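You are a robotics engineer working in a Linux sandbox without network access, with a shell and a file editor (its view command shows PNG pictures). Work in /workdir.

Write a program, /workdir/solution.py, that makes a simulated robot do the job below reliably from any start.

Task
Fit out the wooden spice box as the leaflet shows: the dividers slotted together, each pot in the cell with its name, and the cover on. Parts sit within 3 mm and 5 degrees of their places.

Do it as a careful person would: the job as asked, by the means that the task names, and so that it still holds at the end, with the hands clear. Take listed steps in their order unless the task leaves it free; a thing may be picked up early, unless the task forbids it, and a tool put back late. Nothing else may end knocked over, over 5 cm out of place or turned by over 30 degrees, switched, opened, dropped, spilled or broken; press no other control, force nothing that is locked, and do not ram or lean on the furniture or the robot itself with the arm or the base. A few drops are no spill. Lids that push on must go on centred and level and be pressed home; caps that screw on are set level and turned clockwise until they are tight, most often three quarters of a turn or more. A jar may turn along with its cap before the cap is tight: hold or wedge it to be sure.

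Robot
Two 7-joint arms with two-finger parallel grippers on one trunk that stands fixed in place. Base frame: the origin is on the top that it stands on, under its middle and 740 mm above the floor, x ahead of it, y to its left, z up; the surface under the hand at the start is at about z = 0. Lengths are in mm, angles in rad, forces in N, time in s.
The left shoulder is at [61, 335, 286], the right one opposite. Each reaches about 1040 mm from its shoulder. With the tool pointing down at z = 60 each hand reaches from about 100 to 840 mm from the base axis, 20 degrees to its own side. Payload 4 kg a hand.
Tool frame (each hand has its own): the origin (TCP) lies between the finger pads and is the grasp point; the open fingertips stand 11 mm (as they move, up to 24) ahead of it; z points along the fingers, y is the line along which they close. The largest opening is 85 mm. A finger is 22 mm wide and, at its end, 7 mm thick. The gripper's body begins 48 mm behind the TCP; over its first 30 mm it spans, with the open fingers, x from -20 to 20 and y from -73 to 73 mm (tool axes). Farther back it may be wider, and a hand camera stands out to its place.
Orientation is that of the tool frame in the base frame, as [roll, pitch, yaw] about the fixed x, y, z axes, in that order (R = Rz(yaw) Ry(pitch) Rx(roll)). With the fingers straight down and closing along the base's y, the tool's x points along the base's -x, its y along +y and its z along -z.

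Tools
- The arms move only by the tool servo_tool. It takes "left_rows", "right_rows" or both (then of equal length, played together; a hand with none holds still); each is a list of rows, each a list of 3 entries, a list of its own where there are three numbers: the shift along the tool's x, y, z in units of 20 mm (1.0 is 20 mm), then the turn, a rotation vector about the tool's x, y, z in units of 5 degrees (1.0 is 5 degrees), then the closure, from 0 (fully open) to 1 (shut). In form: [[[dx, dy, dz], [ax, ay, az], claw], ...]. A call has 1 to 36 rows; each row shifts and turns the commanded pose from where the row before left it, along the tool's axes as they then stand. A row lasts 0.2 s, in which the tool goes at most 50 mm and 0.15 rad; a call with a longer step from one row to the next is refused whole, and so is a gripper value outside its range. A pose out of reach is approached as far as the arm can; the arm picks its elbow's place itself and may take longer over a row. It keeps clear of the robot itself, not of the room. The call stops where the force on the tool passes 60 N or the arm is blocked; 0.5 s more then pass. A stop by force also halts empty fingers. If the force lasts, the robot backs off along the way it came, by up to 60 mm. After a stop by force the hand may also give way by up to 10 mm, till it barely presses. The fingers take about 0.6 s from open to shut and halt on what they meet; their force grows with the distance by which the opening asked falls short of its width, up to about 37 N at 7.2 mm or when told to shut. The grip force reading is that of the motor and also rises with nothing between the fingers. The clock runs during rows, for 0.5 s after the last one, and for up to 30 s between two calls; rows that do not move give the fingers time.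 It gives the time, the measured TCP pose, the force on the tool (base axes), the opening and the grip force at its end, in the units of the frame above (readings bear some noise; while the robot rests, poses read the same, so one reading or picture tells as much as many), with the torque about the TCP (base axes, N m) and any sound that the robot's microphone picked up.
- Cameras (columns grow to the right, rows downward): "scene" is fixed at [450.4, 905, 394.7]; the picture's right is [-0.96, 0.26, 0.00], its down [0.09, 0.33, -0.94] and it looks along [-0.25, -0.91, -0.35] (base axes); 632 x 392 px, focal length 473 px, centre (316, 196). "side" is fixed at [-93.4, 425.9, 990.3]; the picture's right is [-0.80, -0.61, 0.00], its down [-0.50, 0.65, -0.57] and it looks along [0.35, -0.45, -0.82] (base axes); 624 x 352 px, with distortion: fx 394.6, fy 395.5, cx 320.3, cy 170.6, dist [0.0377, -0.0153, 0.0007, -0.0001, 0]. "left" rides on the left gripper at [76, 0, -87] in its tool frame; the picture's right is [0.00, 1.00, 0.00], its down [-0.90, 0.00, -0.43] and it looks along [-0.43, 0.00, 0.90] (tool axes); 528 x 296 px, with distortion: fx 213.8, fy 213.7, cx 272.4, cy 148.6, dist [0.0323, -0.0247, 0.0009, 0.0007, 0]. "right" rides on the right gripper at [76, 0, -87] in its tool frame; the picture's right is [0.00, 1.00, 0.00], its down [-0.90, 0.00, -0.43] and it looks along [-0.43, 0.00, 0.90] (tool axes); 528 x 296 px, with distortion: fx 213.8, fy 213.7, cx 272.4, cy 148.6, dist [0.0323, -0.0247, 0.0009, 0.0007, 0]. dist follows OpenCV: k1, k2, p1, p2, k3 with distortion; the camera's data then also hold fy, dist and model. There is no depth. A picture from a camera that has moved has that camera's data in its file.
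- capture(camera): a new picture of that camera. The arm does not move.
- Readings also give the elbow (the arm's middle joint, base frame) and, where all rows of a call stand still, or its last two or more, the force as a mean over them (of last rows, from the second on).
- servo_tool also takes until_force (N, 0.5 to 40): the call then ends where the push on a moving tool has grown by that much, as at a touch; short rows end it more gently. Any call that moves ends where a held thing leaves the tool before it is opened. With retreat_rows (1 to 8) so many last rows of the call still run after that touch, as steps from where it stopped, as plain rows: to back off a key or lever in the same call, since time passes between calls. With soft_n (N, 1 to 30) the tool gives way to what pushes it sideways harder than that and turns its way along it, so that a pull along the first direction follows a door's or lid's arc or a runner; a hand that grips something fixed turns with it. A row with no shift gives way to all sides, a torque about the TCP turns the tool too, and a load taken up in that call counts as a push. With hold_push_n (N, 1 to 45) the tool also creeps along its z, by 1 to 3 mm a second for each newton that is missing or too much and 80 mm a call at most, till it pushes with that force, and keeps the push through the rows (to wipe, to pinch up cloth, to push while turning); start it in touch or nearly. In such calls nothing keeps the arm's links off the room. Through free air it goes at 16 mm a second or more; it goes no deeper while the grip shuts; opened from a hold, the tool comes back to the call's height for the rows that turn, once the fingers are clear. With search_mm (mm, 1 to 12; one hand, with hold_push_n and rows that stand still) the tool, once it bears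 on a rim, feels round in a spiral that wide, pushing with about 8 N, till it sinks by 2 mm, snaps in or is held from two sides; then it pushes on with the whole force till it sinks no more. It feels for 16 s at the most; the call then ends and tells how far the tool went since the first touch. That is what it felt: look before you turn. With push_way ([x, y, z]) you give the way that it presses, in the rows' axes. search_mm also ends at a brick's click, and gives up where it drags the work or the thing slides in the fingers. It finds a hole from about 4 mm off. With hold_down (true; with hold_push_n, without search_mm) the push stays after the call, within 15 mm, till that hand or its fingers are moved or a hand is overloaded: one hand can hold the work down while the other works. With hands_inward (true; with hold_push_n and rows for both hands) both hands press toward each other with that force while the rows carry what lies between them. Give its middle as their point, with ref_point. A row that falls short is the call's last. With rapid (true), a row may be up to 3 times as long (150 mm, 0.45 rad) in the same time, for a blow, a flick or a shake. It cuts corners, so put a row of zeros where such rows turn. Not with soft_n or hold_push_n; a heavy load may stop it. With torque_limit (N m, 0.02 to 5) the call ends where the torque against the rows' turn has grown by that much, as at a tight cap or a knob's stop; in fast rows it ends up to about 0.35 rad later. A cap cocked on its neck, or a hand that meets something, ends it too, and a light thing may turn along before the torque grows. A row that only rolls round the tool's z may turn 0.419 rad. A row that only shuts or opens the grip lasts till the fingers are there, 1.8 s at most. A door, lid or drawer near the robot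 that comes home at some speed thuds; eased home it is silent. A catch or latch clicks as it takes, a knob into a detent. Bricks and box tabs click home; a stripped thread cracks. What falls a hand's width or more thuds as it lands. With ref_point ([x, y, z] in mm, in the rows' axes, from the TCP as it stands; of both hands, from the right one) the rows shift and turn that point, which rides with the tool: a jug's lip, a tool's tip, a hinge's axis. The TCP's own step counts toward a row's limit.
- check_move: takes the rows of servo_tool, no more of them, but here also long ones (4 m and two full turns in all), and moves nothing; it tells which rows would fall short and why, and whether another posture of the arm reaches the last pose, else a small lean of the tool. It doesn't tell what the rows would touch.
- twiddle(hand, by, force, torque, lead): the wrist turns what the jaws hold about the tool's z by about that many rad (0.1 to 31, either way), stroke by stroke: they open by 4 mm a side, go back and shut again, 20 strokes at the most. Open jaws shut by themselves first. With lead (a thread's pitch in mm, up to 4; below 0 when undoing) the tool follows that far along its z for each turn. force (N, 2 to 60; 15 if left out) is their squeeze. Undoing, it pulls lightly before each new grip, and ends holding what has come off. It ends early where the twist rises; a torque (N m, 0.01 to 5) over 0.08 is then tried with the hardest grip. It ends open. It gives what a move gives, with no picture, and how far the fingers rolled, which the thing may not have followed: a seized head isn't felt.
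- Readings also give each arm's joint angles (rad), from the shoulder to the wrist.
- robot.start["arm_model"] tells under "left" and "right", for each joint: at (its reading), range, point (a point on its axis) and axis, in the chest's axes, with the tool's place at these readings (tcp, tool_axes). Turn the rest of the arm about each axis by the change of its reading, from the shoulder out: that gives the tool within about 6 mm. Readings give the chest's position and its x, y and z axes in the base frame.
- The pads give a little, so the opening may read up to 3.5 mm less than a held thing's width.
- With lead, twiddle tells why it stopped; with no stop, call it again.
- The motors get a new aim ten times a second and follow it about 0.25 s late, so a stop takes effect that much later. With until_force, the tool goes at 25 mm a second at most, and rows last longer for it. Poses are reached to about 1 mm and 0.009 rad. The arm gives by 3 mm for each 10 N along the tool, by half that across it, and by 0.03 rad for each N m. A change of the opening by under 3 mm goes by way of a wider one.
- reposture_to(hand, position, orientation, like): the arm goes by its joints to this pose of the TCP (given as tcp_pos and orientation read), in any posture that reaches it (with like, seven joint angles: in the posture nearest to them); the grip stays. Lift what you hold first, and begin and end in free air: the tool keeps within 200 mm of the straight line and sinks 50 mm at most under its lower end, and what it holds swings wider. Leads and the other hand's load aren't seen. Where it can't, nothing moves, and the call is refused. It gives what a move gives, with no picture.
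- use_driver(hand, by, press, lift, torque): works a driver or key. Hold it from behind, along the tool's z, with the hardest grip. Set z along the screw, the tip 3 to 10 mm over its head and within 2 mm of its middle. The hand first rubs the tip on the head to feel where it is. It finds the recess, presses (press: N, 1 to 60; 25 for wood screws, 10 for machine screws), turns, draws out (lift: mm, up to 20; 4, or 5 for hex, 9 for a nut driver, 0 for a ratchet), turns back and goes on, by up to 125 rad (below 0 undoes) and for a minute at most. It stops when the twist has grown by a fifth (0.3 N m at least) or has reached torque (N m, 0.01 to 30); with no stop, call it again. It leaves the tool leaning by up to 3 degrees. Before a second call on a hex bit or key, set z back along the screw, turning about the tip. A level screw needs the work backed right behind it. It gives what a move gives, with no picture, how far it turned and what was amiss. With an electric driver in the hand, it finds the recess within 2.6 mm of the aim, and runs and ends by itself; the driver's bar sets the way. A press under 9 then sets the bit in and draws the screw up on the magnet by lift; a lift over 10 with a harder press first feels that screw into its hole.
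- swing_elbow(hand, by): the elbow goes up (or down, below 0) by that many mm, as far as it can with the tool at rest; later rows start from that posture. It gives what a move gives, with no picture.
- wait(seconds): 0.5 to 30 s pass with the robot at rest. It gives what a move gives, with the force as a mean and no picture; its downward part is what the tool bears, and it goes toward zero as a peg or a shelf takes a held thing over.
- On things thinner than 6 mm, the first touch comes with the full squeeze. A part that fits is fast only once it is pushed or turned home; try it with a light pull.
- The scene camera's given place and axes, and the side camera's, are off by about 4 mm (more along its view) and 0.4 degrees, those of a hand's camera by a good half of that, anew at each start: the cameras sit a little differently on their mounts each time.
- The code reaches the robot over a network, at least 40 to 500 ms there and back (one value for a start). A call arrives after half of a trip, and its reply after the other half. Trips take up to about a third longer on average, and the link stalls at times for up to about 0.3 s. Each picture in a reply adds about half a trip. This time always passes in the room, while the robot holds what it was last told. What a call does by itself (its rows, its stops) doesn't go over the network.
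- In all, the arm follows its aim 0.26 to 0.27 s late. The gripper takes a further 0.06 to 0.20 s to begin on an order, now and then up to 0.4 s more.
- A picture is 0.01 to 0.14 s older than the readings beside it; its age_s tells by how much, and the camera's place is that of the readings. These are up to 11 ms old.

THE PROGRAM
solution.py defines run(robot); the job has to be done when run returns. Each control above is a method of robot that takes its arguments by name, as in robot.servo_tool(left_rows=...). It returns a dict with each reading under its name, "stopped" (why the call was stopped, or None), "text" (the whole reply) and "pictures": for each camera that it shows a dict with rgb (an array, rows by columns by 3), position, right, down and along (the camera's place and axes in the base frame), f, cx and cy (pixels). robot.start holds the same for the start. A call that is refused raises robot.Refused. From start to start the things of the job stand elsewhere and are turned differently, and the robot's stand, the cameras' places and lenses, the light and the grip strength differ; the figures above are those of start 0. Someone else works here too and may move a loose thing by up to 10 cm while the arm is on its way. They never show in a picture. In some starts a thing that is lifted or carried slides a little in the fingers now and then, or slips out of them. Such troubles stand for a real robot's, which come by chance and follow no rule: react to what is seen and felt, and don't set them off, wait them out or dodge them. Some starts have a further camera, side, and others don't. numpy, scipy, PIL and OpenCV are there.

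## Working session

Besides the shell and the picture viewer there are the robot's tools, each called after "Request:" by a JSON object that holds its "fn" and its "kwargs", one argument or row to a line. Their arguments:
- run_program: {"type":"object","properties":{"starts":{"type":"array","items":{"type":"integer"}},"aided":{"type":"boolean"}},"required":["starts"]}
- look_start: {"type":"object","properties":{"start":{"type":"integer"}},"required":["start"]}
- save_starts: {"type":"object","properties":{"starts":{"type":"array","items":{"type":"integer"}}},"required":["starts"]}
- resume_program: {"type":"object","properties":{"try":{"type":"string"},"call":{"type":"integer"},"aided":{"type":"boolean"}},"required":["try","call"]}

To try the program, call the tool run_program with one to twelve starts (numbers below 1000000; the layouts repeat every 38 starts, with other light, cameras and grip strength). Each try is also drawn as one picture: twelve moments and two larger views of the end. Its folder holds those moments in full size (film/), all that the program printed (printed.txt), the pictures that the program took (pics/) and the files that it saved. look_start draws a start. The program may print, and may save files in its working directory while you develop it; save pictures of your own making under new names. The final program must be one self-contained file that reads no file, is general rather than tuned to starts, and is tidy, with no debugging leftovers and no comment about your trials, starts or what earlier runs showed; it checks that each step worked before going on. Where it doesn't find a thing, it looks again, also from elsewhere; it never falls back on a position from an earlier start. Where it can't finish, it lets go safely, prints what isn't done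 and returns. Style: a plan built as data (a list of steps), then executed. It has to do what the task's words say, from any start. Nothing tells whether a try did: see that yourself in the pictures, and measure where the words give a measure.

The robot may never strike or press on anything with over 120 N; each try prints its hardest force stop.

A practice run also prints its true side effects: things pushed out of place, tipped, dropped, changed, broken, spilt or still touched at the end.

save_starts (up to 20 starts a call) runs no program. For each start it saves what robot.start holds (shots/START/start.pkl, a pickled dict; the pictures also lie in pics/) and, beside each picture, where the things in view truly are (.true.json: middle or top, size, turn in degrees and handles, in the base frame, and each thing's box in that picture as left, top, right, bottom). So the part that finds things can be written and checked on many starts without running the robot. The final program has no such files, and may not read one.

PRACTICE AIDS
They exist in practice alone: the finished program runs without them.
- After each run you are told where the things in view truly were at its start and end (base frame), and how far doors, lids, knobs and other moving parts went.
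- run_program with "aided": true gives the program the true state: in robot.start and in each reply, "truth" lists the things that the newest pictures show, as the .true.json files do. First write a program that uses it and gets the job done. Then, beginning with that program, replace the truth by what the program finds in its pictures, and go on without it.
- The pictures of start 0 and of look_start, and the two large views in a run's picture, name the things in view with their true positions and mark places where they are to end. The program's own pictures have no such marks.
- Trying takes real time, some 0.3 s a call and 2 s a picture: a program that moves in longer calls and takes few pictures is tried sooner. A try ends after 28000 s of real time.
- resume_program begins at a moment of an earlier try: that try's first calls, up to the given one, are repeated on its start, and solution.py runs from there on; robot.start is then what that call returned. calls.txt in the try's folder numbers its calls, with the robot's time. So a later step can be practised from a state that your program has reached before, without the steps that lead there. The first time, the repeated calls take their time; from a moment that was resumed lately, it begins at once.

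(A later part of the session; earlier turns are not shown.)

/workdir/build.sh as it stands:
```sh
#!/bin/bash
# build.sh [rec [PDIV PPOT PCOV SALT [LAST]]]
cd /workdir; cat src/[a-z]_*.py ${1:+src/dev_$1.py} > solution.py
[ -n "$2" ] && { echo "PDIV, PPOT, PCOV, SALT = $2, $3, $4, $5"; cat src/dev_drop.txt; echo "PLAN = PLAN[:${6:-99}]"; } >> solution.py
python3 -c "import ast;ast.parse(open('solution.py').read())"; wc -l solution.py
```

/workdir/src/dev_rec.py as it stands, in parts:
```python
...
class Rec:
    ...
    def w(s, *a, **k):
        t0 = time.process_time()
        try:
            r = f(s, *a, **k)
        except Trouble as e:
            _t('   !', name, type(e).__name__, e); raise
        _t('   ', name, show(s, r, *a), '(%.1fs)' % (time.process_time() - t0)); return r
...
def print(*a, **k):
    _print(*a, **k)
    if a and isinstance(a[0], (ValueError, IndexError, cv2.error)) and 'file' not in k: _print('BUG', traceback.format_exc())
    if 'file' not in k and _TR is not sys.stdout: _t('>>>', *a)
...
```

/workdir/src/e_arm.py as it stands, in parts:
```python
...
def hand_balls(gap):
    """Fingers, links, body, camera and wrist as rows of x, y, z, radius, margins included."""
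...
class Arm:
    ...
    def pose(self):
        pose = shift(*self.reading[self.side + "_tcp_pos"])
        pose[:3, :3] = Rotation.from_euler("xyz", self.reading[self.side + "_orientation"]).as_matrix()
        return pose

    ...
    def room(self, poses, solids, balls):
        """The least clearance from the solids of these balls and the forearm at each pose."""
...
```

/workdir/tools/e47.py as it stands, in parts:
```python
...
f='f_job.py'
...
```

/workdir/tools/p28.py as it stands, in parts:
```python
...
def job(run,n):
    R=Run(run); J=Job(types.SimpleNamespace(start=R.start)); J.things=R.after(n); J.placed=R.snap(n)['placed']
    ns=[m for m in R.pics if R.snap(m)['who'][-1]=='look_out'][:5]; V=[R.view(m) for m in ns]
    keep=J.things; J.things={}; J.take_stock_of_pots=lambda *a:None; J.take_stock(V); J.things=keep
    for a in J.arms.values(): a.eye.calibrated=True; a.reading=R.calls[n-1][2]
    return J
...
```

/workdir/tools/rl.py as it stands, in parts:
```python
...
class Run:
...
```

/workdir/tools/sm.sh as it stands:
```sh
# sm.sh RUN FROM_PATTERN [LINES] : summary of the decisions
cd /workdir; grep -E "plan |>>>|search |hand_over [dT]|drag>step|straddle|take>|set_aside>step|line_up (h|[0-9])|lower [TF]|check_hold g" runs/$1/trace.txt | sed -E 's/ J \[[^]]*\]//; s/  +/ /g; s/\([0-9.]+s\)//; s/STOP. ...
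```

View /workdir/runs/035_start141/film.png

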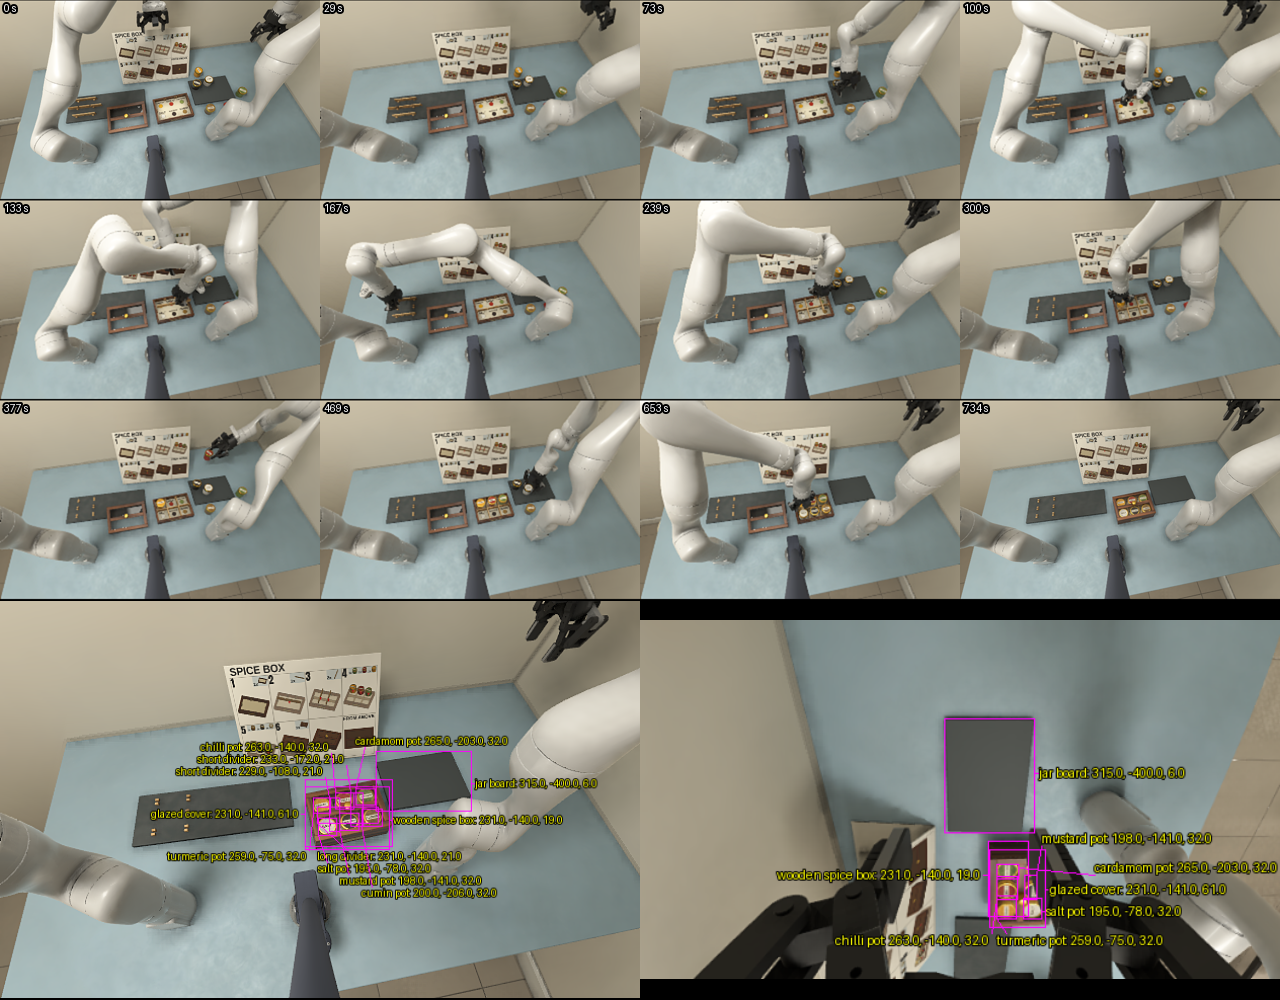

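```bash
cd /workdir/tools; cat p28.py | head -30; sed -n 1,40p rl.py; cat > p46.py <<'E'
from p28 import *
import glob,os
for d in sorted(glob.glob('/workdir/runs/%s_*'%sys.argv[1])):
    run=os.path.basename(d); R=Run(run); J=job(run,R.pics[-1]); worst=[]
    for n,c in (R.calls.items() if isinstance(R.calls,dict) else enumerate(R.calls)):
        r=c[2]
        if not isinstance(r,dict) or 'left_tcp_pos' not in r: continue
        for s,a in J.arms.items():
            a.reading=r; rooms=[a.room(a.pose[None],[f],hand_balls(a.gap))[0] for f in J.fixed]
            el=min(f(np.array([r[s+'_elbow']],float))[0] for f in J.fixed[4:])-70
            worst.append((round(min(rooms)),int(np.argmin(rooms)),s,n,round(el)))
    print(run,min(worst),'elbow',min(w[4] for w in worst))
E
python3 -W ignore p46.py 035;python3 -W ignore p46.py 034; python3 -W ignore p46.py 033;python3 -W ignore p46.py 032
```

```text
from rl import *
import types,time,sys
def job(run,n):
    R=Run(run); J=Job(types.SimpleNamespace(start=R.start)); J.things=R.after(n); J.placed=R.snap(n)['placed']
    ns=[m for m in R.pics if R.snap(m)['who'][-1]=='look_out'][:5]; V=[R.view(m) for m in ns]
    keep=J.things; J.things={}; J.take_stock_of_pots=lambda *a:None; J.take_stock(V); J.things=keep
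    for a in J.arms.values(): a.eye.calibrated=True; a.reading=R.calls[n-1][2]
    return J
if __name__=='__main__':
  for run,n,name in (('024_start5',95,'left divider'),('024_start24',254,'salt')):
    J=job(run,n); st=[s for s in PLAN if s.name==name][0]
    for k in (0,2,4):
        J.failed=[np.eye(4)*1e3]*k; t=time.time(); c=J.plan(st); T=J.things[name].pose@c.grip
        print(name,c.arm.side,c.handling,T[:3,3],T[:3,2],T[:3,1],'room',c.arm.room(T[None],J.obstacles(c.arm,name),hand_balls(c.handling.opening)),'goal',c.goal[:3,3],'%.1fs'%(time.time()-t))
"""helpers for recorded runs"""
from lib import *
import glob,os
class Run:
    def __init__(s,name):
        s.dir=glob.glob(f'/workdir/runs/{name}')[0]; s.calls=[]
        with open(s.dir+'/rec.pkl','rb') as f:
            while True:
                try: s.calls.append(pickle.load(f))
                except (EOFError,pickle.UnpicklingError): break
        s.start=s.calls[0][2]; s.eyes={'left':Eye(),'right':Eye()}; s.views={}; s.last={}
        last={'left':s.start,'right':s.start}
        for n,(name,k,r,snap) in enumerate(s.calls):
            if name=='capture':
                side=k['camera']; rd=last[side]; P=shift(*rd[side+'_tcp_pos']); P[:3,:3]=Rotation.from_euler('xyz',rd[side+'_orientation']).as_matrix()
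                s.last[n]=(side,P,rd[side+'_finger_gap'])
            elif n and not isinstance(r,str):
                last[k.get('hand') or ('left' if 'left_rows' in k else 'right')]=r
        s.pics=sorted(s.last)
    def view(s,n):
        for m in s.pics:
            if m<=n and m not in s.views:
                side,P,gap=s.last[m]; pic=s.calls[m][2]['pictures'][side]
                v=View(pic,s.eyes[side],P,gap); v.raw=pic['rgb']; v.side=side; v.n=m; s.views[m]=v
        v=s.views[n]; v.eye.correction=s.calls[n][3]['corr'][v.side]; return v
    def snap(s,n): return s.calls[n][3]
    def things(s,n): return {k:Thing(kind,P@shift(z=-12.8*(kind in DIVIDER_HALF and os.path.basename(s.dir)<'020'))) for k,(kind,P) in s.calls[n][3]['things'].items()}
    def after(s,n): return s.things(min([m for m in s.pics if m>n] or [n]))
    def truth(s,n):
        t=s.calls[n][2].get('truth',[]); return t.get('things',[]) if isinstance(t,dict) else t
def mosaic(ims,cols=2,path='/workdir/tmp/o.png'):
    ims=[cv2.resize(i,None,fx=min(1,500/max(i.shape[:2])),fy=min(1,500/max(i.shape[:2])),interpolation=cv2.INTER_AREA) if os.environ.get("FIT") else i for i in ims]
    h=max(i.shape[0] for i in ims); w=max(i.shape[1] for i in ims)
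    ims=[np.pad(i,[[0,h-i.shape[0]],[0,w-i.shape[1]],[0,0]]) for i in ims]
    while len(ims)%cols: ims.append(ims[0]*0)
    cv2.imwrite(path,np.vstack([np.hstack(ims[i:i+cols]) for i in range(0,len(ims),cols)]))
035_start141 (13, 6, 'right', 151, 318) elbow 64
035_start155 (19, 6, 'right', 128, 228) elbow 228
035_start157 (32, 6, 'right', 60, 361) elbow 315
035_start160 (20, 0, 'right', 106, 390) elbow 87
035_start166 (15, 6, 'right', 89, 306) elbow 229
035_start171 (-3, 4, 'right', 0, 232) elbow 172
035_start172 (12, 0, 'right', 106, 352) elbow 99
035_start179 (12, 6, 'right', 142, 295) elbow 72
035_start182 (13, 6, 'left', 48, 68) elbow 68
035_start184 (16, 4, 'left', 49, 177) elbow 162
035_start185 (25, 0, 'right', 98, 329) elbow 84
035_start189 (13, 6, 'right', 144, 320) elbow 80
034_start111 (14, 6, 'right', 183, 306) elbow 276
034_start112 (24, 6, 'right', 148, 360) elbow 316
034_start118 (27, 6, 'right', 29, 437) elbow 131
034_start120 (31, 6, 'right', 34, 408) elbow 82
034_start122 (19, 0, 'right', 71, 393) elbow 91
034_start126 (25, 5, 'right', 271, 294) elbow 152
034_start133 (21, 6, 'right', 211, 236) elbow 158
034_start137 (21, 3, 'right', 60, 444) elbow 304
034_start141 (-50, 4, 'right', 172, 199) elbow 87
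034_start144 (17, 6, 'left', 48, 94) elbow 67
034_start147 (24, 0, 'right', 103, 410) elbow 90
034_start151 (15, 6, 'right', 129, 323) elbow 84
033_start100 (25, 6, 'right', 98, 281) elbow 201
033_start101 (19, 6, 'right', 264, 363) elbow 246
033_start102 (4, 6, 'right', 91, 326) elbow 254
033_start104 (11, 6, 'right', 89, 325) elbow 325
033_start105 (31, 6, 'right', 58, 359) elbow 204
033_start107 (25, 6, 'right', 30, 410) elbow 277
033_start108 (24, 1, 'left', 80, 473) elbow 250
033_start110 (37, 6, 'right', 179, 406) elbow 344
033_start94 (36, 6, 'right', 60, 359) elbow 221
033_start96 (14, 0, 'right', 129, 404) elbow 135
033_start97 (10, 6, 'right', 89, 277) elbow 181
033_start98 (24, 6, 'right', 232, 343) elbow 339
032_start12 (19, 4, 'right', 248, 306) elbow 152
032_start16 (11, 1, 'right', 297, 431) elbow 294
032_start2 (12, 1, 'left', 259, 582) elbow 178
032_start22 (18, 6, 'right', 194, 340) elbow 138
032_start26 (2, 6, 'right', 86, 312) elbow 139
032_start29 (25, 4, 'right', 283, 224) elbow 224
032_start31 (26, 6, 'right', 30, 407) elbow 87
032_start35 (9, 4, 'right', 377, 285) elbow 55
032_start6 (32, 6, 'right', 34, 407) elbow 114
032_start9 (10, 6, 'right', 142, 316) elbow 188
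```

```bash
cd /workdir; cat src/dev_drop.txt; ls runs/032_start2; grep -h "^PDIV" runs/032_start2/*.py runs/030*/*.py 2>/dev/null | sort | uniq -c
```

```text
_DROPS = None; _ARMED = None
_approach = Job.approach
def approach(s, place):
    global _DROPS, _ARMED
    if _DROPS is None:
        rng = np.random.default_rng(int(abs(s.robot.start['left_tcp_pos'][0]) * 1000 + abs(s.things['box'].pose[0, 3])) + SALT)
        _DROPS = {n: rng.uniform(0.1, 1.15) for n in KINDS if rng.uniform() < (PDIV if 'div' in n else PPOT if n in CELLS else PCOV)}
    _ARMED = _DROPS.pop(s.held, None)
    return _approach(s, place)
Job.approach = approach
_send = Arm.send
def dsend(a, steps, **o):
    global _ARMED
    if _ARMED is None or not a.width or len(steps) < 3: return _send(a, steps, **o)
    if _ARMED > 1:
        _ARMED = (_ARMED - 1) * 6; return _send(a, steps, **o)
    k = int(_ARMED * len(steps)); _ARMED = None; w, a.width = a.width, None
    rows = a.rows(steps[:k]); a.opening = w + 14; rows += a.rows((list(steps[k:]) + [np.zeros(6)] * 3)[:3]); a.opening = 0
    a.robot.servo_tool(**{a.side + '_rows': rows[:36]}); a.width = w
    print('TEST DROP', _JOB.held)
    return _send(a, [np.zeros(6)] * 5)
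Arm.send = dsend
calls.txt
film
film.png
pics
printed.txt
rec.pkl
solution.py
trace.txt
      1 PDIV, PPOT, PCOV, SALT = 0.3, 0.45, 0.4, 11
      4 PDIV, PPOT, PCOV, SALT = 1.0, 0, 0, 5
```

```bash
cd /workdir; ./build.sh rec 0.3 0.45 0.4 23
```

```text
2333 solution.py
```

Request:
{"fn": "run_program", "kwargs": {
  "starts": [27,32,3,19,8,30,14,21,25,36],
  "aided": true
}}

```text
start 27: the program ran to its end; ended at 768 s after 442 calls; force stops 0; side effects: none; picture: runs/036_start27/film.png
truly, at the start (base frame, mm): wooden spice box middle [231.0, -140.0, 19.0], turned -87.0 degrees; long divider middle [323.0, 352.0, 25.0], turned -92.0 degrees; short divider middle [275.0, 354.0, 25.0], turned -92.0 degrees; short divider middle [371.0, 350.0, 25.0], turned -92.0 degrees; turmeric pot middle [444.0, -352.0, 24.0], turned 13.0 degrees; chilli pot middle [179.0, -454.0, 25.0], turned 88.0 degrees; cardamom pot middle [257.0, -563.0, 24.0], turned -129.0 degrees; salt pot middle [361.0, -388.0, 36.0], turned 93.0 degrees; mustard pot middle [348.0, -309.0, 36.0], turned 56.0 degrees; cumin pot middle [183.0, -342.0, 24.0], turned -93.0 degrees; glazed cover middle [214.0, 119.0, 39.0], turned -90.0 degrees; spice box leaflet middle [536.0, -82.0, 133.0], turned -93.0 degrees; jar board middle [315.0, -400.0, 6.0], turned -90.0 degrees; divider board middle [318.0, 232.0, 11.0], turned -92.0 degrees
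truly, at the end (base frame, mm): wooden spice box middle [231.0, -140.0, 19.0], turned -88.0 degrees; long divider middle [231.0, -140.0, 21.0], turned 93.0 degrees; short divider middle [229.0, -108.0, 21.0], turned 2.0 degrees; short divider middle [233.0, -172.0, 21.0], turned 2.0 degrees; turmeric pot middle [260.0, -76.0, 32.0], turned -87.0 degrees; chilli pot middle [262.0, -140.0, 32.0], turned -87.0 degrees; cardamom pot middle [263.0, -204.0, 32.0], turned -88.0 degrees; salt pot middle [196.0, -77.0, 32.0], turned -87.0 degrees; mustard pot middle [198.0, -141.0, 32.0], turned -88.0 degrees; cumin pot middle [201.0, -205.0, 32.0], turned -87.0 degrees; glazed cover middle [231.0, -140.0, 61.0], turned -88.0 degrees; jar board middle [315.0, -400.0, 6.0], turned -90.0 degrees
Done: install the long divider
the left divider is not between the fingers
Done: install the left divider
Done: install the right divider
Done: install the turmeric
Done: install the chilli
Done: install the cardamom
Done: install the salt
Done: install the mustard
TEST DROP cumin
the cumin is not between the fingers
the cumin is not between the fingers
Done: install the cumin
Done: look over the turmeric
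Done: look over the chilli
Done: look over the cardamom
Done: look over the salt
Done: look over the mustard
Done: look over the cumin
Done: install the cover
clock 768 calls 442 cpu 90

start 32: the program ran to its end; ended at 645 s after 384 calls; force stops 0; side effects: none; picture: runs/036_start32/film.png
truly, at the start (base frame, mm): wooden spice box middle [235.0, -129.0, 19.0], turned -87.0 degrees; long divider middle [289.0, 352.0, 25.0], turned -87.0 degrees; short divider middle [241.0, 350.0, 25.0], turned -87.0 degrees; short divider middle [337.0, 355.0, 25.0], turned -87.0 degrees; turmeric pot middle [322.0, -566.0, 24.0], turned -149.0 degrees; chilli pot middle [322.0, -410.0, 36.0], turned 46.0 degrees; cardamom pot middle [451.0, -359.0, 24.0], turned 125.0 degrees; salt pot middle [370.0, -176.0, 24.0], turned -120.0 degrees; mustard pot middle [197.0, -540.0, 24.0], turned 156.0 degrees; cumin pot middle [158.0, -287.0, 24.0], turned 162.0 degrees; glazed cover middle [186.0, 110.0, 39.0], turned -1.0 degrees; spice box leaflet middle [541.0, -33.0, 133.0], turned -89.0 degrees; jar board middle [315.0, -400.0, 6.0], turned -90.0 degrees
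truly, at the end (base frame, mm): wooden spice box middle [235.0, -125.0, 19.0], turned -86.0 degrees; long divider middle [235.0, -125.0, 21.0], turned 94.0 degrees; short divider middle [238.0, -157.0, 21.0], turned 4.0 degrees; short divider middle [232.0, -93.0, 21.0], turned 4.0 degrees; turmeric pot middle [262.0, -58.0, 32.0], turned -86.0 degrees; chilli pot middle [267.0, -122.0, 32.0], turned -86.0 degrees; cardamom pot middle [273.0, -186.0, 32.0], turned -90.0 degrees; salt pot middle [199.0, -64.0, 32.0], turned -88.0 degrees; mustard pot middle [203.0, -127.0, 32.0], turned -86.0 degrees; cumin pot middle [208.0, -190.0, 32.0], turned -85.0 degrees; glazed cover middle [236.0, -125.0, 61.0], turned -86.0 degrees; jar board middle [315.0, -400.0, 6.0], turned -90.0 degrees
Done: install the long divider
Done: install the left divider
TEST DROP right divider
the right divider is not between the fingers
Done: install the right divider
TEST DROP turmeric
the turmeric is not between the fingers
Done: install the turmeric
Done: install the chilli
Done: install the cardamom
TEST DROP salt
the salt is not between the fingers
Done: install the salt
Done: install the mustard
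Done: install the cumin
Done: look over the turmeric
Done: look over the chilli
Done: look over the cardamom
Done: look over the salt
Done: look over the mustard
Done: look over the cumin
Done: install the cover
clock 645 calls 384 cpu 78

start 3: the program ran to its end; ended at 799 s after 419 calls; force stops 0; side effects: none; picture: runs/036_start3/film.png
truly, at the start (base frame, mm): wooden spice box middle [300.0, -86.0, 19.0], turned 178.0 degrees; long divider middle [315.0, 350.0, 25.0], turned -90.0 degrees; short divider middle [267.0, 350.0, 25.0], turned -90.0 degrees; short divider middle [363.0, 350.0, 25.0], turned -90.0 degrees; turmeric pot middle [457.0, -423.0, 24.0], turned 59.0 degrees; chilli pot middle [172.0, -232.0, 24.0], turned 108.0 degrees; cardamom pot middle [286.0, -324.0, 36.0], turned 36.0 degrees; salt pot middle [242.0, -454.0, 36.0], turned -24.0 degrees; mustard pot middle [263.0, -580.0, 24.0], turned 133.0 degrees; cumin pot middle [359.0, -210.0, 24.0], turned -148.0 degrees; glazed cover middle [184.0, 121.0, 38.0], turned 11.0 degrees; spice box leaflet middle [533.0, -57.0, 133.0], turned -92.0 degrees; jar board middle [315.0, -400.0, 6.0], turned -90.0 degrees
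truly, at the end (base frame, mm): wooden spice box middle [300.0, -86.0, 19.0], turned 178.0 degrees; long divider middle [300.0, -86.0, 21.0], turned -3.0 degrees; short divider middle [268.0, -85.0, 21.0], turned 88.0 degrees; short divider middle [333.0, -88.0, 21.0], turned -92.0 degrees; turmeric pot middle [363.0, -120.0, 32.0], turned 178.0 degrees; chilli pot middle [300.0, -117.0, 32.0], turned 178.0 degrees; cardamom pot middle [235.0, -114.0, 32.0], turned 178.0 degrees; salt pot middle [366.0, -58.0, 32.0], turned 178.0 degrees; mustard pot middle [301.0, -55.0, 32.0], turned 178.0 degrees; cumin pot middle [237.0, -51.0, 32.0], turned 178.0 degrees; glazed cover middle [301.0, -86.0, 61.0], turned -2.0 degrees; jar board middle [315.0, -400.0, 6.0], turned -90.0 degrees
Done: install the long divider
TEST DROP left divider
the left divider is not between the fingers
Done: install the left divider
Done: install the right divider
TEST DROP turmeric
the turmeric is not between the fingers
the turmeric is not between the fingers
Done: install the turmeric
Done: install the chilli
Done: install the cardamom
the salt has moved
TEST DROP salt
the salt is not between the fingers
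Done: install the salt
Done: install the mustard
TEST DROP cumin
the cumin is not between the fingers
Done: install the cumin
Done: look over the turmeric
Done: look over the chilli
Done: look over the cardamom
Done: look over the salt
Done: look over the mustard
Done: look over the cumin
Done: install the cover
clock 799 calls 419 cpu 96

start 19: the program ran to its end; ended at 1540 s after 665 calls; force stops 0; side effects: none; picture: runs/036_start19/film.png
truly, at the start (base frame, mm): wooden spice box middle [185.0, 20.0, 19.0], turned -90.0 degrees; long divider middle [273.0, 488.0, 25.0], turned -93.0 degrees; short divider middle [225.0, 491.0, 25.0], turned -93.0 degrees; short divider middle [320.0, 485.0, 25.0], turned -93.0 degrees; turmeric pot middle [269.0, -404.0, 28.0], turned -5.0 degrees; chilli pot middle [250.0, -298.0, 36.0], turned 1.0 degrees; cardamom pot middle [189.0, -420.0, 24.0], turned -105.0 degrees; salt pot middle [331.0, -56.0, 24.0], turned 0.0 degrees; mustard pot middle [223.0, -134.0, 36.0], turned -98.0 degrees; cumin pot middle [112.0, -235.0, 24.0], turned -132.0 degrees; glazed cover middle [411.0, 446.0, 36.0], turned -94.0 degrees; spice box leaflet middle [487.0, 59.0, 133.0], turned -89.0 degrees; jar board middle [265.0, -250.0, 6.0], turned -90.0 degrees; divider board middle [266.0, 368.0, 11.0], turned -93.0 degrees
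truly, at the end (base frame, mm): wooden spice box middle [186.0, 19.0, 19.0], turned -90.0 degrees; long divider middle [186.0, 19.0, 21.0], turned 90.0 degrees; short divider middle [186.0, 51.0, 21.0], turned 0.0 degrees; short divider middle [186.0, -13.0, 21.0], turned -180.0 degrees; turmeric pot middle [219.0, 84.0, 32.0], turned -90.0 degrees; chilli pot middle [217.0, 20.0, 32.0], turned -90.0 degrees; cardamom pot middle [219.0, -45.0, 32.0], turned -91.0 degrees; salt pot middle [154.0, 82.0, 32.0], turned -89.0 degrees; mustard pot middle [156.0, 19.0, 32.0], turned -90.0 degrees; cumin pot middle [154.0, -46.0, 32.0], turned -91.0 degrees; glazed cover middle [186.0, 18.0, 61.0], turned -90.0 degrees
Done: install the long divider
TEST DROP left divider
the left divider is not between the fingers
Done: install the left divider
TEST DROP right divider
the right divider is not between the fingers
Done: install the right divider
Done: install the turmeric
Done: install the chilli
the cardamom is not between the fingers
Done: install the cardamom
TEST DROP salt
the salt is not between the fingers
the salt sits askew in the fingers
Done: install the salt
Done: install the mustard
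TEST DROP cumin
the cumin is not between the fingers
the fingers met something at the cumin
no steady grip on the cumin was found
the fingers met something at the cumin
the cumin has moved
Done: install the cumin
Done: look over the turmeric
Done: look over the chilli
Done: look over the cardamom
Done: look over the salt
Done: look over the mustard
Done: look over the cumin
Done: install the cover
clock 1540 calls 665 cpu 231

start 8: the program ran to its end; ended at 813 s after 460 calls; force stops 0; side effects: none; picture: runs/036_start8/film.png
truly, at the start (base frame, mm): wooden spice box middle [399.0, -279.0, 19.0], turned -45.0 degrees; long divider middle [122.0, 114.0, 25.0], turned -47.0 degrees; short divider middle [87.0, 81.0, 25.0], turned -47.0 degrees; short divider middle [157.0, 147.0, 25.0], turned -47.0 degrees; turmeric pot middle [524.0, -244.0, 24.0], turned 127.0 degrees; chilli pot middle [706.0, -488.0, 36.0], turned -144.0 degrees; cardamom pot middle [722.0, -295.0, 24.0], turned 62.0 degrees; salt pot middle [448.0, -463.0, 24.0], turned -60.0 degrees; mustard pot middle [696.0, -632.0, 24.0], turned -155.0 degrees; cumin pot middle [678.0, -385.0, 36.0], turned -25.0 degrees; glazed cover middle [251.0, -76.0, 42.0], turned 147.0 degrees; spice box leaflet middle [546.0, 1.0, 133.0], turned -43.0 degrees; divider board middle [204.0, 27.0, 11.0], turned -47.0 degrees
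truly, at the end (base frame, mm): wooden spice box middle [400.0, -280.0, 19.0], turned -45.0 degrees; long divider middle [400.0, -281.0, 21.0], turned 135.0 degrees; short divider middle [423.0, -303.0, 21.0], turned -135.0 degrees; short divider middle [378.0, -258.0, 21.0], turned 45.0 degrees; turmeric pot middle [378.0, -213.0, 32.0], turned -46.0 degrees; chilli pot middle [423.0, -259.0, 32.0], turned -45.0 degrees; cardamom pot middle [467.0, -302.0, 32.0], turned -46.0 degrees; salt pot middle [333.0, -256.0, 32.0], turned -45.0 degrees; mustard pot middle [377.0, -303.0, 32.0], turned -45.0 degrees; cumin pot middle [424.0, -349.0, 32.0], turned -45.0 degrees; glazed cover middle [401.0, -280.0, 61.0], turned 135.0 degrees
TEST DROP long divider
the long divider is not between the fingers
Done: install the long divider
Done: install the left divider
Done: install the right divider
TEST DROP turmeric
the turmeric is not between the fingers
Done: install the turmeric
Done: install the chilli
TEST DROP cardamom
the cardamom is not between the fingers
Done: install the cardamom
Done: install the salt
TEST DROP mustard
the mustard is not between the fingers
Done: install the mustard
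TEST DROP cumin
the cumin is not between the fingers
Done: install the cumin
Done: look over the turmeric
Done: look over the chilli
Done: look over the cardamom
Done: look over the salt
Done: look over the mustard
Done: look over the cumin
TEST DROP cover
the cover is not between the fingers
Done: install the cover
clock 812 calls 460 cpu 114

start 30: the program ran to its end; ended at 821 s after 386 calls; force stops 0; side effects: none; picture: runs/036_start30/film.png
truly, at the start (base frame, mm): wooden spice box middle [491.0, -221.0, 19.0], turned 140.0 degrees; long divider middle [117.0, 117.0, 25.0], turned -45.0 degrees; short divider middle [83.0, 83.0, 25.0], turned -45.0 degrees; short divider middle [151.0, 151.0, 25.0], turned -45.0 degrees; turmeric pot middle [755.0, -443.0, 36.0], turned -26.0 degrees; chilli pot middle [713.0, -569.0, 30.0], turned -145.0 degrees; cardamom pot middle [552.0, -500.0, 24.0], turned -60.0 degrees; salt pot middle [423.0, -331.0, 24.0], turned -157.0 degrees; mustard pot middle [647.0, -486.0, 36.0], turned -45.0 degrees; cumin pot middle [313.0, -233.0, 24.0], turned -37.0 degrees; glazed cover middle [207.0, -100.0, 41.0], turned 57.0 degrees; spice box leaflet middle [580.0, -34.0, 133.0], turned -45.0 degrees; jar board middle [644.0, -426.0, 6.0], turned -44.0 degrees
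truly, at the end (base frame, mm): wooden spice box middle [490.0, -220.0, 19.0], turned 140.0 degrees; long divider middle [490.0, -220.0, 21.0], turned -40.0 degrees; short divider middle [466.0, -200.0, 21.0], turned -130.0 degrees; short divider middle [515.0, -240.0, 21.0], turned 50.0 degrees; turmeric pot middle [517.0, -286.0, 32.0], turned 139.0 degrees; chilli pot middle [469.0, -244.0, 32.0], turned 139.0 degrees; cardamom pot middle [420.0, -204.0, 32.0], turned 140.0 degrees; salt pot middle [560.0, -237.0, 32.0], turned 139.0 degrees; mustard pot middle [511.0, -195.0, 32.0], turned 140.0 degrees; cumin pot middle [463.0, -153.0, 32.0], turned 140.0 degrees; glazed cover middle [490.0, -219.0, 61.0], turned -40.0 degrees
Done: install the long divider
Done: install the left divider
Done: install the right divider
Done: install the turmeric
Done: install the chilli
Done: install the cardamom
Done: install the salt
Done: install the mustard
TEST DROP cumin
the cumin is not between the fingers
Done: install the cumin
Done: look over the turmeric
Done: look over the chilli
Done: look over the cardamom
Done: look over the salt
Done: look over the mustard
Done: look over the cumin
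Done: install the cover
clock 820 calls 386 cpu 84

start 14: the program ran to its end; ended at 818 s after 443 calls; force stops 0; side effects: none; picture: runs/036_start14/film.png
truly, at the start (base frame, mm): wooden spice box middle [312.0, -123.0, 19.0], turned -172.0 degrees; long divider middle [378.0, 398.0, 25.0], turned -92.0 degrees; short divider middle [330.0, 400.0, 25.0], turned -92.0 degrees; short divider middle [426.0, 397.0, 25.0], turned -92.0 degrees; turmeric pot middle [386.0, -397.0, 36.0], turned -154.0 degrees; chilli pot middle [482.0, -393.0, 24.0], turned 178.0 degrees; cardamom pot middle [293.0, -469.0, 36.0], turned 131.0 degrees; salt pot middle [250.0, -338.0, 24.0], turned -1.0 degrees; mustard pot middle [427.0, -498.0, 30.0], turned 129.0 degrees; cumin pot middle [204.0, 9.0, 24.0], turned -167.0 degrees; glazed cover middle [223.0, 166.0, 37.0], turned 7.0 degrees; spice box leaflet middle [587.0, -45.0, 133.0], turned -90.0 degrees; jar board middle [365.0, -350.0, 6.0], turned -90.0 degrees; divider board middle [375.0, 278.0, 11.0], turned -92.0 degrees
truly, at the end (base frame, mm): wooden spice box middle [312.0, -123.0, 19.0], turned -172.0 degrees; long divider middle [312.0, -123.0, 21.0], turned -172.0 degrees; short divider middle [281.0, -128.0, 21.0], turned 98.0 degrees; short divider middle [344.0, -119.0, 21.0], turned 98.0 degrees; turmeric pot middle [380.0, -146.0, 32.0], turned -172.0 degrees; chilli pot middle [316.0, -155.0, 32.0], turned -172.0 degrees; cardamom pot middle [254.0, -164.0, 32.0], turned -173.0 degrees; salt pot middle [371.0, -83.0, 32.0], turned -172.0 degrees; mustard pot middle [307.0, -90.0, 32.0], turned -172.0 degrees; cumin pot middle [245.0, -101.0, 32.0], turned -172.0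 degrees; glazed cover middle [313.0, -122.0, 61.0], turned 8.0 degrees
Done: install the long divider
Done: install the left divider
the right divider is not between the fingers
the right divider is not between the fingers
Done: install the right divider
TEST DROP turmeric
the turmeric is not between the fingers
Done: install the turmeric
Done: install the chilli
Done: install the cardamom
Done: install the salt
TEST DROP mustard
the mustard is not between the fingers
Done: install the mustard
TEST DROP cumin
the cumin is not between the fingers
the cumin is not between the fingers
Done: install the cumin
Done: look over the turmeric
Done: look over the chilli
Done: look over the cardamom
Done: look over the salt
Done: look over the mustard
Done: look over the cumin
TEST DROP cover
the cover is not between the fingers
Done: install the cover
clock 818 calls 443 cpu 111

start 21: the program ran to its end; ended at 874 s after 444 calls; force stops 0; side effects: none; picture: runs/036_start21/film.png
truly, at the start (base frame, mm): wooden spice box middle [292.0, -115.0, 19.0], turned 178.0 degrees; long divider middle [372.0, 386.0, 25.0], turned -91.0 degrees; short divider middle [324.0, 387.0, 25.0], turned -91.0 degrees; short divider middle [420.0, 385.0, 25.0], turned -91.0 degrees; turmeric pot middle [284.0, -502.0, 24.0], turned -147.0 degrees; chilli pot middle [425.0, -458.0, 36.0], turned 84.0 degrees; cardamom pot middle [492.0, -355.0, 24.0], turned -115.0 degrees; salt pot middle [334.0, -393.0, 36.0], turned -67.0 degrees; mustard pot middle [445.0, -277.0, 36.0], turned 172.0 degrees; cumin pot middle [237.0, -305.0, 24.0], turned 139.0 degrees; glazed cover middle [346.0, 195.0, 42.0], turned 5.0 degrees; spice box leaflet middle [580.0,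 19.0, 133.0], turned -87.0 degrees; jar board middle [365.0, -350.0, 6.0], turned -90.0 degrees; divider board middle [370.0, 266.0, 11.0], turned -91.0 degrees
truly, at the end (base frame, mm): wooden spice box middle [292.0, -115.0, 19.0], turned 178.0 degrees; long divider middle [292.0, -115.0, 21.0], turned 178.0 degrees; short divider middle [324.0, -117.0, 21.0], turned 88.0 degrees; short divider middle [260.0, -114.0, 21.0], turned 88.0 degrees; turmeric pot middle [355.0, -151.0, 32.0], turned 179.0 degrees; chilli pot middle [291.0, -147.0, 32.0], turned 177.0 degrees; cardamom pot middle [228.0, -145.0, 32.0], turned 178.0 degrees; salt pot middle [358.0, -85.0, 32.0], turned 179.0 degrees; mustard pot middle [293.0, -83.0, 32.0], turned 179.0 degrees; cumin pot middle [229.0, -81.0, 32.0], turned 178.0 degrees; glazed cover middle [293.0, -115.0, 61.0], turned -2.0 degrees
Done: install the long divider
Done: install the left divider
Done: install the right divider
TEST DROP turmeric
the turmeric is not between the fingers
the turmeric has moved
Done: install the turmeric
TEST DROP chilli
the chilli is not between the fingers
Done: install the chilli
Done: install the cardamom
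Done: install the salt
TEST DROP mustard
the mustard is not between the fingers
Done: install the mustard
the cumin has moved
TEST DROP cumin
the cumin is not between the fingers
Done: install the cumin
Done: look over the turmeric
Done: look over the chilli
Done: look over the cardamom
Done: look over the salt
Done: look over the mustard
Done: look over the cumin
TEST DROP cover
the cover is not between the fingers
Done: install the cover
clock 874 calls 444 cpu 107

start 25: the program ran to its end; ended at 1054 s after 567 calls; force stops 0; side effects: none; picture: runs/036_start25/film.png
truly, at the start (base frame, mm): wooden spice box middle [339.0, -138.0, 19.0], turned -94.0 degrees; long divider middle [417.0, 341.0, 25.0], turned -89.0 degrees; short divider middle [369.0, 340.0, 25.0], turned -89.0 degrees; short divider middle [465.0, 342.0, 25.0], turned -89.0 degrees; turmeric pot middle [270.0, -464.0, 24.0], turned -154.0 degrees; chilli pot middle [492.0, -477.0, 36.0], turned -159.0 degrees; cardamom pot middle [362.0, -488.0, 36.0], turned 37.0 degrees; salt pot middle [292.0, -346.0, 24.0], turned 145.0 degrees; mustard pot middle [484.0, -208.0, 24.0], turned -152.0 degrees; cumin pot middle [512.0, -570.0, 30.0], turned -70.0 degrees; glazed cover middle [262.0, 171.0, 36.0], turned 103.0 degrees; spice box leaflet middle [631.0, -127.0, 133.0], turned -90.0 degrees; divider board middle [419.0, 221.0, 11.0], turned -89.0 degrees
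truly, at the end (base frame, mm): wooden spice box middle [339.0, -138.0, 19.0], turned -94.0 degrees; long divider middle [339.0, -138.0, 21.0], turned -94.0 degrees; short divider middle [336.0, -170.0, 21.0], turned -4.0 degrees; short divider middle [342.0, -106.0, 21.0], turned 176.0 degrees; turmeric pot middle [376.0, -77.0, 32.0], turned -94.0 degrees; chilli pot middle [371.0, -140.0, 32.0], turned -95.0 degrees; cardamom pot middle [366.0, -203.0, 32.0], turned -94.0 degrees; salt pot middle [313.0, -70.0, 32.0], turned -94.0 degrees; mustard pot middle [308.0, -135.0, 32.0], turned -94.0 degrees; cumin pot middle [302.0, -200.0, 32.0], turned -94.0 degrees; glazed cover middle [340.0, -137.0, 61.0], turned 86.0 degrees; jar board middle [421.0, -426.0, 6.0], turned -88.0 degrees
Done: install the long divider
Done: install the left divider
Done: install the right divider
TEST DROP turmeric
the turmeric is not between the fingers
Done: install the turmeric
Done: install the chilli
TEST DROP cardamom
the cardamom is not between the fingers
Done: install the cardamom
TEST DROP salt
the salt is not between the fingers
Done: install the salt
TEST DROP mustard
the mustard is not between the fingers
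the mustard is not between the fingers
Done: install the mustard
Done: install the cumin
Done: look over the turmeric
Done: look over the chilli
Done: look over the cardamom
Done: look over the salt
Done: look over the mustard
Done: look over the cumin
TEST DROP cover
the cover is not between the fingers
Done: install the cover
clock 1054 calls 567 cpu 167

start 36: the program ran to its end; ended at 1062 s after 556 calls; force stops 0; side effects: none; picture: runs/036_start36/film.png
truly, at the start (base frame, mm): wooden spice box middle [372.0, -108.0, 19.0], turned 3.0 degrees; long divider middle [405.0, 353.0, 25.0], turned -88.0 degrees; short divider middle [357.0, 351.0, 25.0], turned -88.0 degrees; short divider middle [453.0, 354.0, 25.0], turned -88.0 degrees; turmeric pot middle [550.0, -379.0, 24.0], turned -19.0 degrees; chilli pot middle [432.0, -399.0, 36.0], turned 33.0 degrees; cardamom pot middle [375.0, -277.0, 36.0], turned -133.0 degrees; salt pot middle [559.0, -467.0, 24.0], turned 100.0 degrees; mustard pot middle [276.0, -469.0, 24.0], turned 156.0 degrees; cumin pot middle [352.0, -576.0, 24.0], turned -65.0 degrees; glazed cover middle [251.0, 147.0, 36.0], turned -66.0 degrees; spice box leaflet middle [628.0, -62.0, 133.0], turned -90.0 degrees; jar board middle [415.0, -400.0, 6.0], turned -90.0 degrees; divider board middle [409.0, 233.0, 11.0], turned -88.0 degrees
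truly, at the end (base frame, mm): wooden spice box middle [277.0, -119.0, 19.0], turned 3.0 degrees; long divider middle [277.0, -119.0, 21.0], turned -177.0 degrees; short divider middle [309.0, -118.0, 21.0], turned -87.0 degrees; short divider middle [245.0, -120.0, 21.0], turned -87.0 degrees; turmeric pot middle [210.0, -92.0, 32.0], turned 4.0 degrees; chilli pot middle [275.0, -87.0, 32.0], turned 4.0 degrees; cardamom pot middle [339.0, -82.0, 32.0], turned 3.0 degrees; salt pot middle [213.0, -153.0, 32.0], turned 3.0 degrees; mustard pot middle [279.0, -151.0, 32.0], turned 3.0 degrees; cumin pot middle [342.0, -148.0, 32.0], turned 4.0 degrees; glazed cover middle [277.0, -118.0, 61.0], turned 3.0 degrees; jar board middle [415.0, -400.0, 6.0], turned -90.0 degrees
the box has moved
TEST DROP long divider
the long divider is not between the fingers
Done: install the long divider
TEST DROP left divider
the left divider is not between the fingers
Done: install the left divider
Done: install the right divider
TEST DROP turmeric
the turmeric is not between the fingers
Done: install the turmeric
TEST DROP chilli
the chilli is not between the fingers
Done: install the chilli
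Done: install the cardamom
TEST DROP salt
the salt is not between the fingers
the salt has moved
Done: install the salt
TEST DROP mustard
the mustard is not between the fingers
Done: install the mustard
Done: install the cumin
Done: look over the turmeric
Done: look over the chilli
Done: look over the cardamom
Done: look over the salt
Done: look over the mustard
Done: look over the cumin
TEST DROP cover
the cover is not between the fingers
Done: install the cover
clock 1062 calls 556 cpu 119
```

```bash
cd /workdir; grep -n -E "sits|>>>" runs/036_start27/trace.txt | grep -v "^[0-9]*:#" | cut -c1-170 | sed -n 1,70p; sed -n 1,96p src/dev_rec.py | grep -n "sits" 
```

```text
181:    sits long divider True [-0.   0.   1.  -0.  -0.1  0. ] (0.3s)
182:>>> Done: install the long divider
200:>>> the left divider is not between the fingers
266:    sits left divider True [-0.  -0.  -1.   0.   0.1  0. ] (0.3s)
267:>>> Done: install the left divider
332:    sits right divider True [ 0.   0.  -0.2 -0.   0.   0. ] (0.3s)
333:>>> Done: install the right divider
374:    sits turmeric True [-0.   0.2 -0.1  0.   0.   0.8] (0.7s)
375:>>> Done: install the turmeric
473:    sits chilli True [ 0.7 -0.9 -0.1  0.   0.   0.2] (1.5s)
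474:>>> Done: install the chilli
531:    sits cardamom True [ 0.3 -1.9 -0.  -0.   0.   0.1] (1.6s)
532:>>> Done: install the cardamom
580:    sits salt True [-0.3 -0.1 -0.  -0.   0.   0.4] (0.8s)
581:>>> Done: install the salt
622:    sits mustard True [-0.7 -0.4 -0.  -0.   0.  -0.4] (0.8s)
623:>>> Done: install the mustard
640:>>> TEST DROP cumin
642:>>> the cumin is not between the fingers
666:>>> the cumin is not between the fingers
722:    sits cumin True [-0.9 -0.3 -0.  -0.   0.   0. ] (0.7s)
723:>>> Done: install the cumin
730:    sits turmeric True [ 0.3  0.1 -0.  -0.   0.   0.2] (0.7s)
731:>>> Done: look over the turmeric
738:    sits chilli True [ 0.8 -1.1 -0.  -0.   0.  -0. ] (0.9s)
739:>>> Done: look over the chilli
752:    sits cardamom True [ 0.3 -1.9 -0.  -0.   0.  -0. ] (1.7s)
753:>>> Done: look over the cardamom
760:    sits salt True [-0.2  0.  -0.  -0.   0.   0.6] (1.0s)
761:>>> Done: look over the salt
768:    sits mustard True [-0.9 -0.4 -0.  -0.   0.   0.1] (1.0s)
769:>>> Done: look over the mustard
776:    sits cumin True [-0.6 -0.4 -0.  -0.   0.   0.5] (0.9s)
777:>>> Done: look over the cumin
829:    sits cover True [ 1.2  0.1  1.4 -0.1  0.1  0.2] (0.2s)
830:>>> Done: install the cover
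832:>>> clock 768 calls 442 cpu 90
76:_wrap(Job, 'sits', lambda s, r, st: '%s %s %s' % (st.name, r, min((_six(inverse(s.things['box'].pose @ p) @ s.things[st.name].pose) for p in st.places), key=np.linalg.norm)))
```

```bash
cd /workdir; W=150 bash tools/sm.sh 036_start19 "TEST DROP cumin" 50; cd tools; python3 -W ignore p46.py 036; cd ..; grep -c -i "blocked" runs/036*/trace.txt
```

```text
>>> TEST DROP cumin
>>> the cumin is not between the fingers
 search cumin at [154.7 -43.3] True [156.7 -62.5 33. 179.9 90. ] 
 plan cumin right open 54 least 0 tool [156.7 -38.7 59.9] lean 0 
>>> the fingers met something at the cumin
 plan cumin left open 54 least 0 tool [156.9 -38.8 59.9] lean 0 
 plan cumin left open 54 least 0 tool [155.4 -38.9 59.9] lean 0 
 plan cumin left open 54 least 0 tool [155.9 -38.7 59.9] lean 0 
 plan cumin left open 54 least 0 tool [155.8 -38.6 59.9] lean 0 
 plan cumin left open 54 least 0 tool [156.2 -38.6 59.9] lean 0 
 plan cumin left open 54 least 0 tool [155.4 -39.2 59.9] lean 0 
>>> no steady grip on the cumin was found
 search cumin at [155.7 -38.5] True [155.2 -62.4 33. 179.9 90. ] 
 plan cumin right open 54 least 0 tool [155.3 -38.7 59.9] lean 0 
>>> the fingers met something at the cumin
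 plan cumin right open 54 least 0 tool [179.6 -38.1 55.7] lean 45 
>>> the cumin has moved
 plan cumin right open 54 least 0 tool [166. -43.9 65.1] lean 0 
 plan cumin right open 54 least 0 tool [159.3 -18.5 55.3] lean 30 
#566 1317s pick_up>take>set_opening r[1] [158.9 -15.2 57.3] gap 49.5 
 check_hold grip [-28.3 0.3 43.2 4.5 -60.2 -9.3] 
#571 1335s install>set_aside>step r[15] [-66.9 181.2 61.9] gap 49.5 
#572 1338s install>set_aside>step r[20] [-66. 180.6 49.4] gap 49.5 STOP
 search cumin at [-89.8 180.4] True [-90. 180.9 -0.1 9.3 0. ] 
 plan cumin right open 54 least 0 tool [-84.7 180.4 59.1] lean 15 
#589 1380s pick_up>take>set_opening r[1] [-85.3 179.6 59.1] gap 49.8 
 check_hold grip [ 10.5 0.1 58.1 21.6 2.2 168. ] 
#594 1392s install>set_aside>step r[12] [346.6 111.6 73. ] gap 49.5 
#595 1396s install>set_aside>step r[20] [347.9 112.9 59.8] gap 49.5 STOP
 plan cumin right open 54 least 0 tool [345.8 108.8 59.1] lean 0 
#606 1417s pick_up>take>set_opening r[1] [346.8 109.9 58.4] gap 49.2 
 check_hold grip [ -0.2 0.3 65.2 -0.3 -0.2 -135.5] 
 check_hold grip [ -0.2 0.3 65.2 -0.3 -0.2 -135. ] 
 check_hold grip [ -0.2 0.3 65.2 -0.3 -0.2 -136. ] 
 check_hold grip [ -0.2 0.3 65.2 -0.3 -0.2 -135. ] 
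 line_up height 5.9 err [-0.1 -0.5 5.9 -0.1 0.4 -0.5] 
 lower True 
>>> Done: install the cumin
>>> Done: look over the turmeric
>>> Done: look over the chilli
>>> Done: look over the cardamom
>>> Done: look over the salt
>>> Done: look over the mustard
>>> Done: look over the cumin
 plan cover left open 44 least 0 tool [410. 440. 70.1] lean 0 
 plan cover left open 44 least 0 tool [415.4 445.8 70.4] lean 5 
#646 1502s pick_up>take>set_opening l[1] [413.7 445.2 69.5] gap 21.5 
 check_hold grip [ 1.3 -0.5 62.1 -0.2 -0.2 90. ] 
 check_hold grip [ 1.3 -0.6 62.1 -0.3 -0.2 90. ] 
 check_hold grip [ 1.4 -0.6 62.1 -0.3 -0.1 90. ] 
036_start14 (11, 6, 'right', 86, 298) elbow 170
036_start19 (3, 1, 'right', 579, 539) elbow 55
036_start21 (0, 0, 'right', 332, 332) elbow 63
036_start25 (7, 4, 'right', 175, 297) elbow 126
036_start27 (12, 5, 'right', 247, 179) elbow 127
036_start3 (20, 6, 'right', 106, 312) elbow 192
036_start30 (13, 6, 'left', 48, 81) elbow 81
036_start32 (24, 1, 'left', 82, 478) elbow 260
036_start36 (26, 5, 'right', 380, 263) elbow 121
036_start8 (20, 0, 'right', 141, 342) elbow 105
runs/036_start14/trace.txt:0
runs/036_start19/trace.txt:0
runs/036_start21/trace.txt:0
runs/036_start25/trace.txt:0
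runs/036_start27/trace.txt:0
runs/036_start3/trace.txt:0
runs/036_start30/trace.txt:0
runs/036_start32/trace.txt:0
runs/036_start36/trace.txt:0
runs/036_start8/trace.txt:0
```

```bash
cd /workdir; grep -A42 -m1 "the fingers met something at the cumin" runs/036_start19/trace.txt | sed -E 's/  +/ /g; s/ F \[[^]]*\]//; s/\([0-9.]+s\)//' | cut -c1-140
```

```text
>>> the fingers met something at the cumin
#503 1102s carry_out>recover>step r[1] [156.9 -38.1 70.2] gap 53.3 J [ 0.9 0.5 -0.4 2.3 0.4 0.5 -0.1] 
#504 1104s carry_out>recover>step r[7] [157.1 -37.3 124.9] gap 53.3 J [ 0.8 0.4 -0.5 2.2 0.3 0.7 0. ] 
 plan cumin left open 54 least 0 tool [156.9 -38.8 59.9] lean 0 
#505 1119s park>travel>go r[25] [ 348.5 -523.5 429.5] gap 53.3 J [-0.3 0.1 0.4 1.4 -0. 1.7 -0.9] 
#506 1122s travel>go>straighten l[0] [438.8 -44.5 700.3] gap 57.6 J [ 0.6 -0. -0.2 1.1 -0. 1. 0. ] 
#507 1126s go>travel>go l[16] [157.5 -40.4 160.1] gap 53.5 J [ 1. 0.4 -0.4 1.9 0.2 0.9 0.1] 
#508 1126s PIC left try_step>install>hover
 refine cumin 0.41 [ 157.2 -62.6 33. -179.6 90. ] 
 ! locate Lost the cumin is not in sight
#509 1131s go>travel>go l[9] [220.4 -90.9 234.4] gap 53.5 J [ 1.1 0.4 -0.2 1.6 0.1 1.1 -0.6] 
#510 1131s PIC left find>look_again>look_at
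 refine cumin 0.62 [ 155.9 -62.7 33. -178.8 90. ] 
 locate cumin [ 155.9 -62.7 33. -178.8 90. ] 
 plan cumin left open 54 least 0 tool [155.4 -38.9 59.9] lean 0 
#511 1144s go>travel>go l[9] [154.9 -39. 161.6] gap 53.5 J [ 1. 0.4 -0.4 1.9 0.2 0.9 0. ] 
#512 1144s PIC left try_step>install>hover
 refine cumin 0.45 [ 155.9 -62.7 33. -178.8 90. ] 
 ! locate Lost the cumin is not in sight
#513 1148s go>travel>go l[9] [219.5 -93.1 235.3] gap 53.5 J [ 1.1 0.4 -0.2 1.6 0.1 1.2 -0.6] 
#514 1148s PIC left find>look_again>look_at
 refine cumin 0.53 [155.6 -62.5 33. 179.3 90. ] 
 locate cumin [155.6 -62.5 33. 179.3 90. ] 
 plan cumin left open 54 least 0 tool [155.9 -38.7 59.9] lean 0 
#515 1161s go>travel>go l[9] [153.1 -38.5 160.5] gap 53.5 J [ 1. 0.4 -0.4 1.9 0.2 0.9 0.1] 
#516 1161s PIC left try_step>install>hover
 refine cumin 0.46 [155.6 -62.5 33. 179.3 90. ] 
 ! locate Lost the cumin is not in sight
#517 1166s go>travel>go l[9] [223.7 -93. 235.2] gap 53.5 J [ 1.1 0.4 -0.2 1.6 0.1 1.2 -0.6] 
#518 1166s PIC left find>look_again>look_at
 refine cumin 0.53 [ 155.8 -62.4 33. -179.9 90. ] 
 locate cumin [ 155.8 -62.4 33. -179.9 90. ] 
 plan cumin left open 54 least 0 tool [155.8 -38.6 59.9] lean 0 
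#519 1179s go>travel>go l[9] [154.7 -38.1 160.3] gap 53.5 J [ 1. 0.4 -0.4 1.9 0.2 0.8 0.1] 
#520 1179s PIC left try_step>install>hover
 refine cumin 0.43 [ 155.8 -62.4 33. -179.9 90. ] 
 ! locate Lost the cumin is not in sight
#521 1184s go>travel>go l[9] [219.3 -91.6 233.7] gap 53.5 J [ 1.1 0.4 -0.2 1.6 0.1 1.2 -0.6] 
#522 1184s PIC left find>look_again>look_at
 refine cumin 0.58 [155.5 -62.4 33. 178.6 90. ] 
 locate cumin [155.5 -62.4 33. 178.6 90. ] 
 plan cumin left open 54 least 0 tool [156.2 -38.6 59.9] lean 0 
#523 1197s go>travel>go l[9] [156.4 -39.6 161. ] gap 53.5 J [ 1. 0.4 -0.4 1.9 0.2 0.9 0.1] 
```

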